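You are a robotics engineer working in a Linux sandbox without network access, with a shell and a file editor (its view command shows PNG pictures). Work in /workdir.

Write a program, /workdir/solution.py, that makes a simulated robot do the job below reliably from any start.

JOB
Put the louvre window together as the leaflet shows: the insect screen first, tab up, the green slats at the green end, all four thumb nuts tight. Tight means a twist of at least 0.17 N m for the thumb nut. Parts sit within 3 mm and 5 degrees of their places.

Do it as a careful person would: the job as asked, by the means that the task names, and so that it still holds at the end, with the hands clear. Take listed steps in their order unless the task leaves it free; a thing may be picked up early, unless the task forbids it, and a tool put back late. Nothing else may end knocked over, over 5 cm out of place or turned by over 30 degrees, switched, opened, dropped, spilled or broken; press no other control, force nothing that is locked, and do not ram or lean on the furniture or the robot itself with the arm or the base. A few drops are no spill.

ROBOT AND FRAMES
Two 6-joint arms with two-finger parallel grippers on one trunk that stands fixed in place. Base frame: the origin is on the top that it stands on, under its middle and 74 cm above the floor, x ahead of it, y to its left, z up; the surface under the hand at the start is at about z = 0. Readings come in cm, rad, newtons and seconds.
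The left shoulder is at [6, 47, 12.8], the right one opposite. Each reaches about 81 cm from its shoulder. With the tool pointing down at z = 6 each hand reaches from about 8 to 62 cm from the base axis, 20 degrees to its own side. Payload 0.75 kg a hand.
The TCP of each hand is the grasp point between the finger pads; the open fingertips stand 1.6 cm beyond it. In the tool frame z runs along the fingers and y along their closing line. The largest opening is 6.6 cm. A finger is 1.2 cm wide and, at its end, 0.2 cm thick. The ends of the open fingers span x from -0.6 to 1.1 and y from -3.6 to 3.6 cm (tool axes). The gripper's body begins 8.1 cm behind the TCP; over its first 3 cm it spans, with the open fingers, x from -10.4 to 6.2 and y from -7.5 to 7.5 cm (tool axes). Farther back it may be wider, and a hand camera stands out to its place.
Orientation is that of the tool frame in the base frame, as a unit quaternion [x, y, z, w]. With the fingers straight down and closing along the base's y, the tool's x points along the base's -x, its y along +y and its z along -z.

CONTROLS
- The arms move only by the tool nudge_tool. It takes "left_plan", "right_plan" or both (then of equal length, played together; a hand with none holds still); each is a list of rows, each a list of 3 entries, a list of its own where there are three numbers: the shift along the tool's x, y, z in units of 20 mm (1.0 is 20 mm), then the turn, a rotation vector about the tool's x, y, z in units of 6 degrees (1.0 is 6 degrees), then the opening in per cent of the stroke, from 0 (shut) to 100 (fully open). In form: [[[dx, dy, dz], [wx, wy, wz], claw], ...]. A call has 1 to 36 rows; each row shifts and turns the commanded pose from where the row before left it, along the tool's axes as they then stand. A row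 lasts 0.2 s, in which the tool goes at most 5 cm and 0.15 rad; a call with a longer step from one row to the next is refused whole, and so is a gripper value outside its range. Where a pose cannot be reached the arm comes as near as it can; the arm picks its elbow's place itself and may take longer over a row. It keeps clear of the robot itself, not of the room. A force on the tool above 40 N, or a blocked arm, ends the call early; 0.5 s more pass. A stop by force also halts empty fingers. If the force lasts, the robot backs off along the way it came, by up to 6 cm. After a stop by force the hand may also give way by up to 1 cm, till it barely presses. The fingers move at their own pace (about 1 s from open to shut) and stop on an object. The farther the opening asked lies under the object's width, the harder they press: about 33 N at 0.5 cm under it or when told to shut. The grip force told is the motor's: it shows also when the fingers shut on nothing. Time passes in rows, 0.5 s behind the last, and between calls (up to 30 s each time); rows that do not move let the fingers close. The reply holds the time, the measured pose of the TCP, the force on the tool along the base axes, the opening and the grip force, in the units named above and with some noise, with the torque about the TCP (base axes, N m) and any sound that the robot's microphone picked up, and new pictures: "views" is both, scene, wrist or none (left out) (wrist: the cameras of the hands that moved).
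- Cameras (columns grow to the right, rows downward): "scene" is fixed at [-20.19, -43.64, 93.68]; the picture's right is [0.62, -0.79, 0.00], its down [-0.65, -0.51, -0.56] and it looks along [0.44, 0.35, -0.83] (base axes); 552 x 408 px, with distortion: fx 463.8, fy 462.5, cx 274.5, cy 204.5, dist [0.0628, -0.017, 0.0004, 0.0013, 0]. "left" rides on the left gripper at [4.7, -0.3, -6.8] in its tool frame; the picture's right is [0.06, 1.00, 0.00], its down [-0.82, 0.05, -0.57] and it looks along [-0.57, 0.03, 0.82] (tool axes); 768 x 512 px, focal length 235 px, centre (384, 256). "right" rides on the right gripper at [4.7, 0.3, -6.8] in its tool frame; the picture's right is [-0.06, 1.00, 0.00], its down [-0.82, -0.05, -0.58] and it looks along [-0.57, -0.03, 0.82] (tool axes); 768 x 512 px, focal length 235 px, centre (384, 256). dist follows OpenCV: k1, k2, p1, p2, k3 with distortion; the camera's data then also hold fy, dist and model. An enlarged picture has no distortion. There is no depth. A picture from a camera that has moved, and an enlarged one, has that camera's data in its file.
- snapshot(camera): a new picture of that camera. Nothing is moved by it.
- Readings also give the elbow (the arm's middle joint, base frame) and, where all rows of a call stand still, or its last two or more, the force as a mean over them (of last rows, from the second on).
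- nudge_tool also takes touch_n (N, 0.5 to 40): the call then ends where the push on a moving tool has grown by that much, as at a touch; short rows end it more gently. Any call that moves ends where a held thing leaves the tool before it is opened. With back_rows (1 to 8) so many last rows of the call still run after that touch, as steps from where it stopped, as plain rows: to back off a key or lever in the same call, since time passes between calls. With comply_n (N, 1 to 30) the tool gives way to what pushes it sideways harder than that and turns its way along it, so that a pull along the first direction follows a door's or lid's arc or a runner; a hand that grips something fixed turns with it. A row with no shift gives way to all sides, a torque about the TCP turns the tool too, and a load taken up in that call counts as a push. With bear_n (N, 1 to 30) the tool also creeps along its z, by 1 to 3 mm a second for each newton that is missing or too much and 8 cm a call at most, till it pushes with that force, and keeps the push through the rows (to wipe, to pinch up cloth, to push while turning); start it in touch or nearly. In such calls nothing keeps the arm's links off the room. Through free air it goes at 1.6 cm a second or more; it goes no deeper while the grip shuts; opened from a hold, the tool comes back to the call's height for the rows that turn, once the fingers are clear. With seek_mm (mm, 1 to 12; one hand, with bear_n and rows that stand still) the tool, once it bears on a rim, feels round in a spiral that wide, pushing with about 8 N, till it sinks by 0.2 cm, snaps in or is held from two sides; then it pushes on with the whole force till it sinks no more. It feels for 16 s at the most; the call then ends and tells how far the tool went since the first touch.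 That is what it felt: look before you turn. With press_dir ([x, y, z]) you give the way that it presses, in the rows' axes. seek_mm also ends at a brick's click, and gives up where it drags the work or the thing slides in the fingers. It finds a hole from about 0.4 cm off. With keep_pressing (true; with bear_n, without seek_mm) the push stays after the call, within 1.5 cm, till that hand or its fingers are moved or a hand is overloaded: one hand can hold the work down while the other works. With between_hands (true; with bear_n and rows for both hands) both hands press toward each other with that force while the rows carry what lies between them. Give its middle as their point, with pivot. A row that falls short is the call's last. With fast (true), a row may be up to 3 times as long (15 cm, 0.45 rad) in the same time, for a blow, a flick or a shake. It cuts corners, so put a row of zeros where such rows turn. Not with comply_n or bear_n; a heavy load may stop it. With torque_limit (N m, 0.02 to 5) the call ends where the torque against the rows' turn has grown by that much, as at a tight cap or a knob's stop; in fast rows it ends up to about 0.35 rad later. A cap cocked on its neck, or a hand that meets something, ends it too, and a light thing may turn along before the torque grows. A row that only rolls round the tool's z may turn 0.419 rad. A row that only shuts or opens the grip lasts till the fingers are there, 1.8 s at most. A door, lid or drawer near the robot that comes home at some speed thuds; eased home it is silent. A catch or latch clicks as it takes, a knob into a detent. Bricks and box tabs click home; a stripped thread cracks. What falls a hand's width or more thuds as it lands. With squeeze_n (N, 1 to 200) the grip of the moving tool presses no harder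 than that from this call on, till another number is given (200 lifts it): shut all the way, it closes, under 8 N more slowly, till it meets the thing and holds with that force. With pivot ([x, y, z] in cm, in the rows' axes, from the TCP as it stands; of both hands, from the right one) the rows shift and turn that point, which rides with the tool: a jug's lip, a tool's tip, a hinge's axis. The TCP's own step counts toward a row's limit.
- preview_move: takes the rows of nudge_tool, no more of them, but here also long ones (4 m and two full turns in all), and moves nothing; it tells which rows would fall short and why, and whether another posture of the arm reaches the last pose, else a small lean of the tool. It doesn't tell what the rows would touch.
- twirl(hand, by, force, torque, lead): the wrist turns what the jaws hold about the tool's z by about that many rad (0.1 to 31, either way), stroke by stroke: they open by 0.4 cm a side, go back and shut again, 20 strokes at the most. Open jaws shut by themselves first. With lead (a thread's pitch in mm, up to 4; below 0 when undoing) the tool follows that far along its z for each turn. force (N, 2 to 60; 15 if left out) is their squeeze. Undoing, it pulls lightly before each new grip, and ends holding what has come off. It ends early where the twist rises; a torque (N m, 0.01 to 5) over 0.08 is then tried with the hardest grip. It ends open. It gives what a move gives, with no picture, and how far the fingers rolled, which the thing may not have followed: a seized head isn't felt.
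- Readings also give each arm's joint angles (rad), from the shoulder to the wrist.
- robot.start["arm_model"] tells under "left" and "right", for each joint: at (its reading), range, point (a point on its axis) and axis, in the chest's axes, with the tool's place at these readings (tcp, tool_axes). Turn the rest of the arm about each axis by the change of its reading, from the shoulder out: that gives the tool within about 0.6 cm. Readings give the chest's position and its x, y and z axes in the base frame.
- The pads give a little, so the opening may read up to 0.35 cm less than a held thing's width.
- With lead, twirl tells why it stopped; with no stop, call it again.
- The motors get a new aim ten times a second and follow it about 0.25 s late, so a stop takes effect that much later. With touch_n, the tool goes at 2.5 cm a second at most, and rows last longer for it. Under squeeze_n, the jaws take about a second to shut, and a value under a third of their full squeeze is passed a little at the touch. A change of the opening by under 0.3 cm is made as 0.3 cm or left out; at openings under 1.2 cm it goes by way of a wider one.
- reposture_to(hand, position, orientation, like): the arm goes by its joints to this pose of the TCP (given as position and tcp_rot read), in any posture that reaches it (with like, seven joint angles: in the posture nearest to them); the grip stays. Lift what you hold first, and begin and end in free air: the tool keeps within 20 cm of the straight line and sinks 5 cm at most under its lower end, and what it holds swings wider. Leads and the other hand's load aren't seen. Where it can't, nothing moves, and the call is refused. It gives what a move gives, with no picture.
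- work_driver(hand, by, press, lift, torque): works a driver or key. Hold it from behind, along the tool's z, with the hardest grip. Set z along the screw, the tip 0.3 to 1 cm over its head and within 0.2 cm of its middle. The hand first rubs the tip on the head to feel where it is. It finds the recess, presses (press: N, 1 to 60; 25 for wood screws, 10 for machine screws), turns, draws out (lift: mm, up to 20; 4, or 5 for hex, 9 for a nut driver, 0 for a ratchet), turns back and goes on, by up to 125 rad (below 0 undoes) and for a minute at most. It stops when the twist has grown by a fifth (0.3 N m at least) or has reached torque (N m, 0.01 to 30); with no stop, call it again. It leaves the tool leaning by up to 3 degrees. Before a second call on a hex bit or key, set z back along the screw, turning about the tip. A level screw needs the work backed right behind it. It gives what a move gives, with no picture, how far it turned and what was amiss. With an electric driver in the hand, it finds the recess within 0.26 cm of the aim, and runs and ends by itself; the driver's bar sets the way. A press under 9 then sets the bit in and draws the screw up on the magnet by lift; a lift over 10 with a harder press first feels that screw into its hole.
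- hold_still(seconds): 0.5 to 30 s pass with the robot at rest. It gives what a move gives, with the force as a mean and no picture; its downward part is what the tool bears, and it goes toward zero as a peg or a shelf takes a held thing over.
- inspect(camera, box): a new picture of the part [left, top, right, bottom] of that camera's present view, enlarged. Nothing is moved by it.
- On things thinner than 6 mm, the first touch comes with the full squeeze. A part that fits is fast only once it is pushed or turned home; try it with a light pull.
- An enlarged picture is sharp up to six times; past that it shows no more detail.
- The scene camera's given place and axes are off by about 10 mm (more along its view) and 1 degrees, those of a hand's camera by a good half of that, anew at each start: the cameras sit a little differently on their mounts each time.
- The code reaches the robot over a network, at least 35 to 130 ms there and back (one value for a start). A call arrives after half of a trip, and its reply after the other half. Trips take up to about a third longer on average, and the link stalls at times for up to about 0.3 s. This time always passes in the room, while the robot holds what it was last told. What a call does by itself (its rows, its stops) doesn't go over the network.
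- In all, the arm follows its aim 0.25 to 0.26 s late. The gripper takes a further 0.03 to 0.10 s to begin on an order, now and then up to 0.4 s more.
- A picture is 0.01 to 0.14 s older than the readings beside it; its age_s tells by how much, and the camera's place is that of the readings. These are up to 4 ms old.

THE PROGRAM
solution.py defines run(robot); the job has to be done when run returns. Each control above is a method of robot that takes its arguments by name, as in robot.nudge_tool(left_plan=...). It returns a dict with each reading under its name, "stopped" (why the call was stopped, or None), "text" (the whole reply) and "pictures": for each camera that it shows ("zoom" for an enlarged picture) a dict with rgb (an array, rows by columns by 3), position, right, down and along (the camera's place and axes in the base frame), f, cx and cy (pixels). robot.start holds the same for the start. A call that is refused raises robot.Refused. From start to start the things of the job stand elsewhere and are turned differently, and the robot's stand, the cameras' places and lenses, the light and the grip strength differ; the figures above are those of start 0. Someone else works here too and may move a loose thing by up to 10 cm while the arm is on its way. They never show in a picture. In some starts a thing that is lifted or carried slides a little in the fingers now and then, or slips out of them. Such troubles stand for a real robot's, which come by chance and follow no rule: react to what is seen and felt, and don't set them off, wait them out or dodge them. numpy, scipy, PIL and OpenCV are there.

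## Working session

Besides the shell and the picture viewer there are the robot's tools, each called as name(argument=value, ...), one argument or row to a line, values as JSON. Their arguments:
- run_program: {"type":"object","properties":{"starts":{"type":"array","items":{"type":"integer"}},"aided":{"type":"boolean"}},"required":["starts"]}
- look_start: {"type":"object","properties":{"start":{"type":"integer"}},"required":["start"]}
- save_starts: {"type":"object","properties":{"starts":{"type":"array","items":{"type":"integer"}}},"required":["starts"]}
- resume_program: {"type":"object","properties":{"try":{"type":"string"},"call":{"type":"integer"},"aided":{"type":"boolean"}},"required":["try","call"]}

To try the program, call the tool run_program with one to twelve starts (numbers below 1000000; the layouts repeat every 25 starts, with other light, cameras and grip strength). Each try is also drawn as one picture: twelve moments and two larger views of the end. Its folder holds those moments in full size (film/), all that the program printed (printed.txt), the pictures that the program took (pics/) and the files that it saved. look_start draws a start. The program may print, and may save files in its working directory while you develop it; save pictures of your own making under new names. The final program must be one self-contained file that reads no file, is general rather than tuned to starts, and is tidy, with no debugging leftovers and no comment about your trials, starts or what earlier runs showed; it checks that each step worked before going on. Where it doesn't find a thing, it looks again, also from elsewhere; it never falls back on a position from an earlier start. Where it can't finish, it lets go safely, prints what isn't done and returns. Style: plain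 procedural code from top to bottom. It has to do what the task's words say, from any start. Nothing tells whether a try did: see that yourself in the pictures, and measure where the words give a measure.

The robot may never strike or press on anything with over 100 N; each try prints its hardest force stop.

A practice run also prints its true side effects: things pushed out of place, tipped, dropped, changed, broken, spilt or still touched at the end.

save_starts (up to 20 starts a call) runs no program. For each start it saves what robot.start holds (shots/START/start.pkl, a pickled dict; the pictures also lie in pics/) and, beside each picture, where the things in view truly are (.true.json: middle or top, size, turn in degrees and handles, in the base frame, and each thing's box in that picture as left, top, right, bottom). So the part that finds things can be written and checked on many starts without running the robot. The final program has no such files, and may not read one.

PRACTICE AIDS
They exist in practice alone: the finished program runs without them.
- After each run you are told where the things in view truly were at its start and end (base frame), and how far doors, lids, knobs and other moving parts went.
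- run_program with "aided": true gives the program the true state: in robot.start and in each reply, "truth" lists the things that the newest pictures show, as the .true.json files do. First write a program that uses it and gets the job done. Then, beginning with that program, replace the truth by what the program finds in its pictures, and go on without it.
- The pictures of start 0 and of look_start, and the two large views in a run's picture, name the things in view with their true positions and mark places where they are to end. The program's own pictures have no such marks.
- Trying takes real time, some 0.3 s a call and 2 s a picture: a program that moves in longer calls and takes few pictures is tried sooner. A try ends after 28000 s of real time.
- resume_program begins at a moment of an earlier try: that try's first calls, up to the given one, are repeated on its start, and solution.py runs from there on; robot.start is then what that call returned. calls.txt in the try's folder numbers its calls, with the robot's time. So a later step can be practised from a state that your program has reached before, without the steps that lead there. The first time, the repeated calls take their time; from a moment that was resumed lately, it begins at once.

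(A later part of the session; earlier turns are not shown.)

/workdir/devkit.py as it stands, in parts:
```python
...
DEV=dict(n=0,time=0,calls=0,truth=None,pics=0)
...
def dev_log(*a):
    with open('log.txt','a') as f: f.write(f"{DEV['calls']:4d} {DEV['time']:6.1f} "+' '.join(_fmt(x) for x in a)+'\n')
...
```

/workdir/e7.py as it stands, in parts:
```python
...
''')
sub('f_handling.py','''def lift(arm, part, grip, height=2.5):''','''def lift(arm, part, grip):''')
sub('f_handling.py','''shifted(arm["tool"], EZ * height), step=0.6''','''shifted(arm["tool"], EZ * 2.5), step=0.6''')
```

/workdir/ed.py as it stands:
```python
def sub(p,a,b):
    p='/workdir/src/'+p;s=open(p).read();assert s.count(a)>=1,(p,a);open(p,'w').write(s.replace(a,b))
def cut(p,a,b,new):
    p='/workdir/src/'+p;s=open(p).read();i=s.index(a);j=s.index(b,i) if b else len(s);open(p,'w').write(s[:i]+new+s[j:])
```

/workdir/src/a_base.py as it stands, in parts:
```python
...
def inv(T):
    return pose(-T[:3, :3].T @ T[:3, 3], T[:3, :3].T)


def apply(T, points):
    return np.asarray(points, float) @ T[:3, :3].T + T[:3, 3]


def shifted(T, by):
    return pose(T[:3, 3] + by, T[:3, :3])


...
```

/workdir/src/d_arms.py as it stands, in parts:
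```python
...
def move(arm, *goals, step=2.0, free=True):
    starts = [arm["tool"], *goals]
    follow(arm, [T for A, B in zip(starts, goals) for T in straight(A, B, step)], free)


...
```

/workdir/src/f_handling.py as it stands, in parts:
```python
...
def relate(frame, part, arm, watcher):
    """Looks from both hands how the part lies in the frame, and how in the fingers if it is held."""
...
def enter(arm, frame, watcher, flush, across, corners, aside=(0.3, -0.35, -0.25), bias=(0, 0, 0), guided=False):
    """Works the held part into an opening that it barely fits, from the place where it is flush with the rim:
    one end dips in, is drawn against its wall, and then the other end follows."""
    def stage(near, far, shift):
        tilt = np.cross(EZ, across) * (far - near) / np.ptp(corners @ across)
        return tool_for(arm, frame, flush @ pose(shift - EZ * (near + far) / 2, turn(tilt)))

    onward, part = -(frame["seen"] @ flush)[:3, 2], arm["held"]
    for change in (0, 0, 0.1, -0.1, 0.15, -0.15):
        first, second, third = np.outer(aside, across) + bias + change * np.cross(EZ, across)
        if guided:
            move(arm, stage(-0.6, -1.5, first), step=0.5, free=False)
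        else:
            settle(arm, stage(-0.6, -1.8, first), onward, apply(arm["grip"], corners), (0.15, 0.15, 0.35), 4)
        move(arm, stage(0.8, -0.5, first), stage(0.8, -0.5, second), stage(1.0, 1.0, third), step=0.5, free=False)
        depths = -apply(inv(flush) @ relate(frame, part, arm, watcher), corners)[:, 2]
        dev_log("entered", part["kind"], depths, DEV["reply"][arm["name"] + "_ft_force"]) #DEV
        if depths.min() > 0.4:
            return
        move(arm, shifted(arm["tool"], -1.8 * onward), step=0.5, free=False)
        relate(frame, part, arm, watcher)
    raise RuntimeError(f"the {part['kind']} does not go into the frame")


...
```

```bash
cd /workdir && grep "calibrated\|mount" runs/061_start114/log.txt | cut -c1-330; awk '$1>=50 && $1<=104' runs/061_start114/log.txt | grep -v "  settle" | sed 's/frame \[.*\] \[\(.*\)\]$/fr \1/' | cut -c1-200; grep entered runs/061_start114/log.txt | tail -14 | cut -c1-100;  ls runs/061_start114/o | sed -n 14,24p
```

```text
   0    0.0 mount left 0.51 [4.49 -0.79 -6.11]
   0    0.0 mount right 0.49 [5.08 0.29 -7.47]
  22   48.4 mount right 0.45 [5.08 0.29 -7.46]
  48  118.7 mount left 0.41 [4.49 -0.81 -6.13]
  48  118.7 calibrated [0.48 0.79 1.50 1.26 1.02 0.97 0.78 0.62 0.98 0.53 0.92] (([-0.43 -0.03 0.38 -0.97 2.08 -3.58] [0.00 0.07 0.01]) ([0.25 0.26 -0.29 0.91 -0.25 3.11] [-0.00 -0.07 0.06])) [33.03 -2.57] -170.15
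  51  126.7 spot rack 189.20 ((0.85 343 [30.52 21.90] -89.31) (0.85 343 [30.52 21.93] -89.39) (0.76 301 [26.31 21.85] -89.34))
  51  126.7 greens [0.09 0.53 0.09 0.10 0.61 0.11]
  56  137.1 spot screen 107.80 ((0.86 195 [35.04 -24.55] 0.75) (0.86 195 [35.02 -24.55] 0.85) (0.86 195 [35.05 -24.57] 0.65))
  56  137.1 left screen [3.18 24.05 0.50]
  59  142.1 spot screen 82.50 ((0.86 143 [35.01 -24.67] 0.78) (0.86 143 [35.02 -24.67] 0.72) (0.86 143 [35.02 -24.66] 0.61))
  62  146.9 spot screen 61.60 ((0.87 113 [35.01 -24.67] 0.75))
  62  146.9 gripped screen [0.10 -0.00 0.04]
  63  148.5   width 0.50
  69  161.8 relate screen ((0.64 263) (0.79 194)) off place [-0.01 -0.26 9.33] [0.51 0.07 -0.42] grip [-0.12 0.00 2.42] [0.01 0.28 0.37] fr 0.02 -1.20 -170.22
  73  169.3 relate screen ((0.64 320) (0.74 143)) off place [0.04 0.11 5.54] [0.14 -0.31 0.56] grip [-0.12 -0.00 2.42] [0.04 0.03 -0.01] fr -0.38 -1.84 -170.63
  73  169.3 entered screen [1.08 1.21 1.25 1.11] (-3.20 -4.50 -1.50)
  76  174.4 relate screen ((0.59 405) (0.76 137)) off place [-0.11 -0.07 3.53] [0.39 -0.34 0.46] grip [-0.09 -0.01 2.18] [-1.06 0.63 -0.40] fr 0.05 -0.22 -170.53
  76  174.4 entered screen [0.30 0.44 0.55 0.40] (-1.70 -4.00 -0.60)
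  78  177.2 relate screen ((0.65 345) (0.69 140)) off place [-0.09 0.03 4.89] [-0.38 0.61 0.20] grip [-0.12 -0.00 2.42] [1.17 -0.68 0.12] fr 0.37 -1.13 -170.58
  78  177.2 relate screen ((0.65 345) (0.69 140)) off place [-0.09 0.03 4.89] [-0.38 0.61 0.20] grip [-0.12 -0.00 2.42] [1.17 -0.68 0.12] fr 0.37 -1.14 -170.59
  78  177.2 relate screen ((0.65 345) (0.70 140)) off place [-0.09 0.03 4.89] [-0.39 0.61 0.21] grip [-0.12 -0.00 2.42] [1.17 -0.68 0.12] fr 0.37 -1.13 -170.59
  78  177.2 relate screen ((0.58 383) (0.46 237)) off place [-0.24 0.32 5.04] [12.57 0.05 -0.02] grip [-0.74 -0.05 2.47] [-12.03 -0.15 -0.08] fr 0.31 -0.78 -170.15
  81  182.7 relate screen ((0.61 405) (0.73 132)) off place [-0.12 -0.09 3.34] [-0.02 -1.18 -0.08] grip [-0.06 -0.03 2.16] [-0.23 1.02 0.19] fr -0.17 -0.32 -170.40
  81  182.7 entered screen [0.36 0.87 0.86 0.36] (0.00 -3.10 -2.40)
  83  185.5 relate screen ((0.62 347) (0.66 139)) off place [-0.07 -0.04 4.62] [0.01 -0.04 0.12] grip [-0.12 -0.00 2.42] [0.22 -0.95 -0.17] fr -0.09 -1.15 -170.46
  83  185.5 relate screen ((0.62 347) (0.66 139)) off place [-0.07 -0.04 4.62] [0.01 -0.03 0.12] grip [-0.12 -0.00 2.42] [0.22 -0.95 -0.17] fr -0.09 -1.15 -170.46
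  83  185.5 relate screen ((0.62 347) (0.66 139)) off place [-0.07 -0.04 4.62] [0.01 -0.03 0.12] grip [-0.12 -0.00 2.42] [0.22 -0.95 -0.17] fr -0.09 -1.15 -170.46
  83  185.5 relate screen ((0.55 388) (0.43 191)) off place [-0.20 0.67 4.68] [10.99 -0.01 -0.16] grip [-0.84 0.02 2.40] [-11.03 -0.96 -0.18] fr -0.04 -0.74 -170.08
  86  191.2 relate screen ((0.60 407) (0.59 141)) off place [-0.15 -0.04 2.99] [-0.97 0.17 0.21] grip [-0.12 0.00 2.43] [0.15 -0.13 -0.20] fr -0.05 -0.40 -170.39
  86  191.2 relate screen ((0.59 408) (0.70 136)) off place [-0.09 0.33 3.53] [0.42 -0.22 0.40] grip [-0.48 -0.02 1.88] [-1.27 0.34 -0.31] fr 0.06 -0.35 -170.47
  86  191.2 relate screen ((0.61 406) (0.67 132)) off place [-0.11 -0.08 3.33] [-0.13 -1.19 -0.33] grip [-0.07 -0.04 2.09] [-0.68 1.22 0.33] fr -0.07 -0.42 -170.38
  86  191.2 relate screen ((0.60 420) (0.64 168)) off place [-0.16 0.96 3.25] [0.63 -1.72 0.28] grip [-1.18 -0.03 2.15] [-1.30 1.64 -0.58] fr -0.22 -0.65 -170.07
  86  191.2 NOTE slid screen [0.02 0.36 0.54] [1.27 -0.34 0.31]
  86  191.2 entered screen [0.32 0.41 0.53 0.43] (-2.10 -4.80 -0.30)
  88  194.4 relate screen ((0.64 369) (0.67 141)) off place [-0.17 0.09 4.52] [-0.31 0.82 0.37] grip [-0.12 -0.01 2.43] [1.37 -0.23 0.31] fr 0.63 -1.45 -170.69
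  88  194.4 relate screen ((0.64 369) (0.67 141)) off place [-0.17 0.09 4.52] [-0.31 0.82 0.37] grip [-0.12 -0.01 2.43] [1.37 -0.23 0.31] fr 0.63 -1.45 -170.69
  88  194.4 relate screen ((0.64 369) (0.67 141)) off place [-0.17 0.10 4.52] [-0.32 0.86 0.42] grip [-0.12 -0.01 2.43] [1.37 -0.23 0.30] fr 0.68 -1.44 -170.73
  88  194.4 relate screen ((0.56 380) (0.45 231)) off place [-0.31 0.30 5.01] [12.59 0.04 -0.03] grip [-0.79 -0.02 2.21] [-11.76 0.20 0.13] fr 0.04 -1.15 -170.15
  88  194.4 NOTE slid screen [-0.02 -0.37 -0.54] [-1.37 0.23 -0.31]
  91  200.1 relate screen ((0.60 402) (0.75 137)) off place [-0.11 -0.06 3.53] [0.39 -0.30 0.41] grip [-0.11 0.01 2.22] [-0.72 -0.04 -0.37] fr 0.09 -0.32 -170.43
  91  200.1 entered screen [0.30 0.43 0.54 0.41] (-0.10 -1.40 -0.60)
  93  202.8 relate screen ((0.64 346) (0.70 142)) off place [-0.15 -0.08 4.80] [-0.06 -0.03 0.27] grip [-0.12 -0.00 2.43] [0.76 -0.11 0.07] fr -0.13 -1.26 -170.47
  93  202.8 relate screen ((0.64 346) (0.69 142)) off place [-0.15 -0.08 4.80] [-0.05 -0.03 0.27] grip [-0.12 -0.00 2.43] [0.77 -0.11 0.07] fr -0.13 -1.27 -170.48
  93  202.8 relate screen ((0.64 346) (0.69 142)) off place [-0.15 -0.08 4.79] [-0.06 -0.03 0.30] grip [-0.12 0.00 2.43] [0.77 -0.11 0.07] fr -0.12 -1.26 -170.50
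  93  202.8 relate screen ((0.56 399) (0.49 179)) off place [-0.34 0.56 5.13] [5.91 1.64 -0.73] grip [-1.03 0.08 2.32] [-5.77 -2.16 0.50] fr -0.75 -0.44 -169.87
  96  208.4 relate screen ((0.61 405) (0.71 135)) off place [-0.11 -0.07 3.35] [-0.26 -1.07 -0.45] grip [-0.07 -0.03 2.15] [-0.49 1.14 0.48] fr -0.05 -0.24 -170.36
  96  208.4 entered screen [0.40 0.86 0.79 0.33] (-1.90 -4.40 -0.90)
  98  211.2 relate screen ((0.64 370) (0.65 139)) off place [-0.23 0.07 4.55] [-0.16 0.82 0.35] grip [-0.08 -0.00 2.43] [0.51 -0.94 -0.24] fr 0.59 -1.40 -170.77
  98  211.2 relate screen ((0.64 370) (0.65 139)) off place [-0.23 0.07 4.55] [-0.18 0.82 0.34] grip [-0.08 -0.00 2.43] [0.52 -0.94 -0.25] fr 0.59 -1.39 -170.76
  98  211.2 relate screen ((0.64 370) (0.66 140)) off place [-0.23 0.05 4.54] [-0.03 0.80 0.30] grip [-0.08 -0.00 2.43] [0.50 -0.94 -0.24] fr 0.58 -1.59 -170.71
  98  211.2 relate screen ((0.64 334) (0.52 136)) off place [-0.36 0.03 5.11] [4.05 0.49 -0.52] grip [-0.16 -0.00 2.00] [-4.19 -0.89 -0.07] fr 0.14 -0.70 -170.07
 101  216.7 relate screen ((0.59 402) (0.74 139)) off place [-0.10 -0.06 3.53] [0.33 -0.29 0.42] grip [-0.11 0.01 2.22] [-0.81 -0.12 -0.34] fr 0.27 -0.20 -170.56
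 101  216.7 entered screen [0.31 0.44 0.53 0.40] (-0.90 -1.50 -0.20)
 103  219.6 relate screen ((0.65 347) (0.66 146)) off place [-0.17 0.01 4.95] [0.24 0.23 -0.03] grip [-0.12 0.00 2.43] [0.80 -0.03 0.27] fr 0.23 -1.32 -170.41
 103  219.6 relate screen ((0.66 346) (0.63 144)) off place [-0.21 0.01 4.98] [0.09 0.22 -0.21] grip [-0.13 -0.00 2.43] [0.79 -0.03 0.31] fr 0.19 -1.08 -170.27
 103  219.6 relate screen ((0.64 347) (0.66 143)) off place [-0.17 0.03 4.95] [0.24 0.22 0.09] grip [-0.15 0.00 2.43] [0.79 -0.03 0.16] fr 0.23 -1.31 -170.43
 103  219.6 relate screen ((0.56 387) (0.48 246)) off place [-0.29 0.30 5.08] [12.11 0.64 -0.59] grip [-0.78 0.02 2.56] [-11.49 -0.54 0.36] fr 0.06 -0.70 -169.95
 103  219.6 NOTE retry the screen does not go into the frame
 277  571.1 entered screen [1.16 1.25 1.22 1.13] (-2.40 -4.90 -1.80)
 280  576.2 entered screen [0.38 0.70 0.65 0.32] (-1.60 -2.50 -0.30)
 285  584.0 entered screen [0.39 0.95 0.90 0.34] (-2.40 -3.80 -0.50)
 290  592.5 entered screen [0.35 1.05 1.05 0.34] (-1.40 -3.90 0.20)
 295  600.2 entered screen [0.38 0.83 0.79 0.33] (-1.80 -2.90 0.60)
 300  607.8 entered screen [0.36 1.05 1.03 0.34] (-2.10 -5.00 -1.10)
 305  616.2 entered screen [0.35 0.74 0.73 0.35] (-1.30 -0.20 0.20)
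 329  672.0 entered screen [1.07 1.23 1.32 1.16] (-2.70 -5.10 -1.50)
 332  677.0 entered screen [0.39 0.70 0.64 0.32] (-1.50 -2.20 -0.40)
 337  685.3 entered screen [0.37 0.88 0.84 0.33] (-2.50 -2.00 -0.80)
 342  693.2 entered screen [0.37 0.98 0.97 0.36] (-2.30 -4.40 -0.90)
 347  702.0 entered screen [0.36 0.80 0.77 0.33] (-1.50 -3.20 -1.80)
 352  710.4 entered screen [0.37 1.01 0.98 0.33] (-2.20 -5.00 -0.10)
 357  718.5 entered screen [0.35 0.82 0.83 0.35] (-2.20 -2.30 0.20)
0027_7.pkl
0030_8.jpg
0030_8.pkl
0033_9.jpg
0033_9.pkl
0036_0.jpg
0036_0.pkl
0039_1.jpg
0039_1.pkl
0042_2.jpg
0042_2.pkl
```

```bash
cd /workdir && ls runs/061_start114/o | grep -E "^007[36]"; python3 - <<'EOF'
import glob,re,numpy as np
D={}
for f in glob.glob('/workdir/runs/0[56]*/log.txt'):
    if '061_start114' in f: continue
    n=0
    for l in open(f):
        if ' entered ' in l:
            k=l.split()[3];v=list(map(float,re.findall(r'-?\d+\.\d+',l.split('[')[1].split(']')[0])))
            if k=='screen': n+=1;k+=str(min(n,3))
            D.setdefault(k,[]).append(min(v))
for k,v in D.items(): print(k,len(v),np.sort(v)[:8],np.percentile(v,[25,50,75,100]))
EOF
```

```text
0073_0.jpg
0073_0.pkl
0076_1.jpg
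0076_1.pkl
screen1 38 [0.66 0.67 0.68 0.72 0.72 0.76 0.76 0.76] [0.7825 0.855  0.92   1.22  ]
screen2 38 [0.34 0.48 0.5  0.51 0.52 0.53 0.63 0.78] [0.815  0.945  1.0275 1.21  ]
slat 210 [0.66 0.67 0.68 0.69 0.69 0.7  0.71 0.71] [0.81 0.87 0.92 1.08]
strip 69 [-0.1  -0.03 -0.02  0.44  0.58  0.81  0.81  0.84] [0.93 0.99 1.02 1.17]
screen3 1 [0.47] [0.47 0.47 0.47 0.47]
```

View /workdir/runs/061_start114/o/0076_1.jpg

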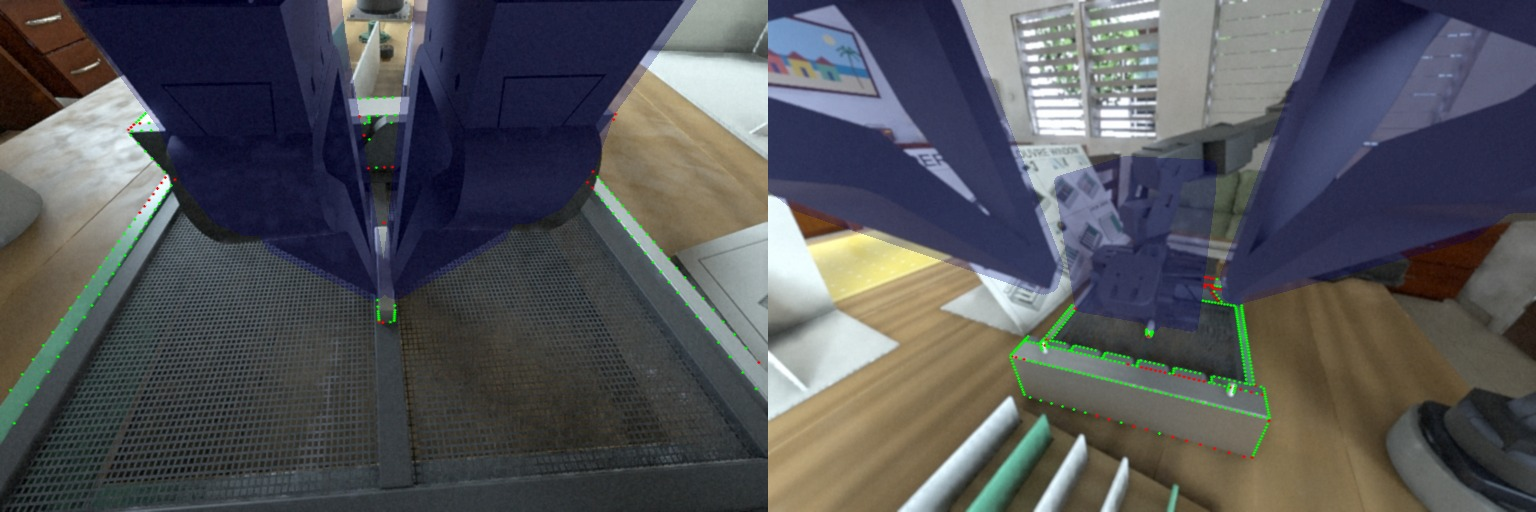

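```bash
cd /workdir && python3 - <<'EOF'
from ed import *
cut('f_handling.py','''        move(arm, stage(0.8, -0.5, first)''','''        move(arm, shifted(arm["tool"], -1.8 * onward)''','''        dipping = [stage(0.8, -0.5, first), stage(0.8, -0.5, second)]
        for deep, way_in in ((1.0, dipping), (1.6, [])):
            move(arm, *way_in, stage(deep, deep, third), step=0.5, free=False)
            depths = -apply(inv(flush) @ relate(frame, part, arm, watcher), corners)[:, 2]
            dev_log("entered", part["kind"], depths, DEV["reply"][arm["name"] + "_ft_force"]) #DEV
            if depths.min() > 0.4:
                return
            if depths.min() < 0.15:
                break
''')
EOF
awk '$1>=128 && $1<=165' runs/061_start102/log.txt | grep -v "  settle" | sed 's/frame \[.*\] \[\(.*\)\]$/fr \1/' | cut -c1-190; grep -h "started" runs/061_start103/log.txt | cut -c1-100; grep "turned" runs/061_*/log.txt | cut -c10-120
```

```text
 132  284.6 relate slat ((0.56 670) (0.51 156)) off place [0.03 0.27 8.87] [1.35 0.39 0.04] grip [-2.48 0.06 4.17] [-0.45 0.14 0.05] fr -0.19 -0.55 -87.96
 132  284.6 relate slat ((0.56 671) (0.53 156)) off place [-0.00 0.44 8.83] [3.12 0.50 0.04] grip [-2.44 0.24 4.21] [-2.23 0.02 0.05] fr -0.20 -0.54 -87.97
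 132  284.6 relate slat ((0.56 670) (0.52 156)) off place [0.02 0.36 8.85] [2.31 0.46 0.03] grip [-2.46 0.16 4.19] [-1.42 0.06 0.05] fr -0.20 -0.54 -87.97
 132  284.6 relate slat ((0.56 670) (0.52 156)) off place [0.02 0.34 8.85] [2.13 0.43 0.04] grip [-2.46 0.14 4.19] [-1.24 0.09 0.05] fr -0.19 -0.55 -87.97
 137  295.2 relate slat ((0.57 609) (0.47 156)) off place [-0.23 0.03 4.83] [-0.41 -0.21 0.04] grip [-2.18 -0.01 4.14] [0.58 -0.23 -0.02] fr -0.45 -0.59 -88.06
 137  295.2 relate slat ((0.58 607) (0.46 156)) off place [-0.24 0.02 4.83] [-0.50 -0.20 0.04] grip [-2.17 -0.01 4.15] [0.67 -0.24 -0.01] fr -0.43 -0.59 -88.07
 137  295.2 relate slat ((0.57 608) (0.47 155)) off place [-0.24 0.02 4.83] [-0.50 -0.21 0.04] grip [-2.17 -0.01 4.14] [0.68 -0.22 -0.01] fr -0.44 -0.59 -88.06
 137  295.2 relate slat ((0.57 607) (0.46 156)) off place [-0.24 0.02 4.83] [-0.50 -0.20 0.04] grip [-2.17 -0.01 4.15] [0.67 -0.23 -0.01] fr -0.43 -0.59 -88.07
 137  295.2 NOTE retry the slat is not where it should be
 147  319.1 spot frame 280.50 ((0.53 507 [25.07 -4.51] -88.40) (0.53 507 [25.05 -4.49] -88.37) (0.52 507 [25.05 -4.48] -88.45))
 154  337.6 relate slat ((0.55 668) (0.48 154)) off place [-0.23 0.21 9.03] [0.92 0.56 -0.26] grip [-2.50 0.09 4.16] [-0.30 0.00 0.04] fr -0.07 -0.51 -88.05
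 154  337.6 relate slat ((0.55 672) (0.49 155)) off place [-0.27 0.39 9.00] [2.80 0.69 -0.27] grip [-2.47 0.27 4.20] [-2.18 -0.17 0.02] fr -0.10 -0.48 -88.06
 154  337.6 relate slat ((0.55 667) (0.48 155)) off place [-0.24 0.26 9.02] [1.51 0.60 -0.27] grip [-2.50 0.15 4.17] [-0.89 -0.05 0.03] fr -0.08 -0.49 -88.05
 154  337.6 relate slat ((0.55 667) (0.48 155)) off place [-0.24 0.25 9.03] [1.39 0.59 -0.27] grip [-2.50 0.13 4.17] [-0.77 -0.03 0.03] fr -0.08 -0.50 -88.05
 159  347.9 relate slat ((0.57 609) (0.47 157)) off place [0.24 0.02 4.99] [-0.95 -0.00 0.06] grip [-2.66 -0.01 4.14] [1.00 -0.34 -0.10] fr -0.50 -0.45 -88.02
 159  347.9 relate slat ((0.57 611) (0.49 155)) off place [-0.24 0.02 4.98] [-0.94 -0.00 0.05] grip [-2.18 -0.01 4.14] [0.99 -0.35 -0.09] fr -0.50 -0.45 -88.02
 159  347.9 relate slat ((0.57 611) (0.49 155)) off place [-0.23 0.03 4.98] [-0.94 0.01 0.05] grip [-2.18 -0.01 4.14] [0.98 -0.35 -0.09] fr -0.50 -0.45 -88.02
 159  347.9 relate slat ((0.57 611) (0.49 155)) off place [-0.23 0.02 4.98] [-0.94 -0.00 0.05] grip [-2.18 -0.01 4.14] [0.99 -0.34 -0.09] fr -0.50 -0.45 -88.02
 159  347.9 entered slat [0.85 0.85] (0.10 4.00 -0.60)
 164  355.8 relate slat ((0.55 742) (0.90 120)) off place [0.29 0.22 0.03] [1.72 0.25 0.04] grip [-2.78 0.66 10.45] [-1.92 -0.76 0.12] fr -0.48 -0.48 -88.07
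 164  355.8 left slat [0.32 0.06 0.07]
 164  355.8 SAVED slat2
 320  651.6 started [0.03 0.07 0.00] (0.40 -0.50 10.90)
 328  665.6 started [0.05 0.01 0.00] (0.80 0.10 13.70)
 335  677.0 started [0.15 0.03 0.01] (-2.40 3.40 6.80)
 341  685.6 started [-0.05 -0.34 0.03] (3.30 -5.90 1.60)
 347  694.4 started [0.12 0.04 -0.00] (2.80 -3.80 6.30)
 353  703.0 started [-0.13 -0.10 -0.17] (1.70 -2.90 4.40)
 469  935.5 started [-0.13 -0.08 -0.24] (-2.10 -1.90 12.70)
 586 1168.8 started [-0.15 -0.10 -0.30] (-2.00 -1.10 11.00)
 683 1354.9 started [-0.15 -0.11 -0.20] (-1.20 -0.50 8.50)
start102/log.txt:  94  205.4 turned [25.14 -4.62] -88.26 goal [25.00 -4.00]
start103/log.txt:  95  209.6 turned [25.17 -8.23] -82.84 goal [25.00 -7.99]
start106/log.txt:  93  204.9 turned [25.06 -4.66] -84.26 goal [25.00 -4.67]
start107/log.txt:  92  198.8 turned [25.16 -6.46] -92.10 goal [25.00 -5.46]
start109/log.txt:  94  206.7 turned [25.03 -5.62] -91.93 goal [25.00 -4.36]
start116/log.txt:  92  203.0 turned [24.98 -4.46] -86.48 goal [25.00 -4.03]
start120/log.txt:  93  200.7 turned [24.99 -5.75] -90.61 goal [25.00 -4.65]
start124/log.txt: 117  254.6 turned [25.13 -10.24] -87.94 goal [25.00 -9.79]
start125/log.txt:  95  207.2 turned [24.86 -5.99] -90.44 goal [25.00 -4.88]
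start136/log.txt:  92  204.6 turned [25.02 -3.19] -80.07 goal [25.00 -4.00]
start136/log.txt:  92  204.6 NOTE retry the frame could not be turned
start136/log.txt: 115  247.7 turned [24.93 -2.73] -85.08 goal [25.00 -4.00]
start137/log.txt:  92  199.8 turned [25.27 -5.00] -91.47 goal [25.00 -4.00]
```

```bash
cd /workdir && python3 - <<'EOF'
import glob,re,numpy as np
np.set_printoptions(precision=2,suppress=True,linewidth=200)
R=[];SH={}
for f in sorted(glob.glob('/workdir/runs/0[56]*/log.txt')):
    o=[];k=None;last={}
    for l in open(f):
        if ' started ' in l:
            v=list(map(float,re.findall(r'-?\d+\.\d+',l)[1:4]))
            if v[2]<-.09: o.append(v)
        if 'SAVED' in l: k=l.split()[-1]
        m=re.match(r'\s*(\d+) .* relate (\w+) \(\(([\d.]+) \d+\) \(([\d.]+) ',l)
        if m: last[(k if m[2]=='slat' else m[2],m[1])]=max(last.get((k if m[2]=='slat' else m[2],m[1]),(0,0)),(float(m[4]),float(m[3])))
    for (k,_),v in last.items(): SH.setdefault(k,[]).append(v)
    if len(o)==4: R.append(o)
R=np.array(R);print(R.shape);print('mean',R.mean(0)[:,:2].ravel());print('sd',R.std(0)[:,:2].ravel())
print('corr x',np.corrcoef(R[:,:,0].T)[0],'y',np.corrcoef(R[:,:,1].T)[0]);print('max',np.sort(np.hypot(R[...,0],R[...,1]).ravel())[-8:])
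for k,v in SH.items(): v=np.array(v);print(k,len(v),'part',np.percentile(v[:,0],[0,2,10,50]),'frame',np.percentile(v[:,1],[0,2,10,50]))
EOF
ls runs/061_start102/o | grep ^0137
```

```text
(32, 4, 3)
mean [ 0.08 -0.   -0.02 -0.1   0.02 -0.1   0.02 -0.08]
sd [0.05 0.05 0.06 0.02 0.06 0.02 0.06 0.03]
corr x [1.   0.29 0.76 0.4 ] y [ 1.   -0.16 -0.1   0.42]
max [0.17 0.17 0.17 0.18 0.19 0.19 0.19 0.21]
nut 503 part [0.4  0.67 0.7  0.77] frame [0.3  0.64 0.67 0.71]
screen 238 part [0.56 0.63 0.67 0.72] frame [0.58 0.59 0.61 0.68]
slat0 111 part [0.51 0.56 0.63 0.74] frame [0.51 0.52 0.57 0.61]
slat1 110 part [0.47 0.5  0.66 0.77] frame [0.53 0.55 0.57 0.64]
slat2 105 part [0.68 0.68 0.71 0.8 ] frame [0.55 0.55 0.59 0.63]
slat3 105 part [0.64 0.67 0.69 0.78] frame [0.58 0.6  0.62 0.67]
slat4 99 part [0.66 0.7  0.72 0.79] frame [0.61 0.62 0.65 0.7 ]
slat5 99 part [0.62 0.62 0.69 0.8 ] frame [0.65 0.65 0.68 0.71]
strip 204 part [0.69 0.73 0.83 0.88] frame [0.56 0.6  0.64 0.68]
None 3 part [0.76 0.76 0.77 0.82] frame [0.66 0.66 0.66 0.67]
0137_2.jpg
0137_2.pkl
```

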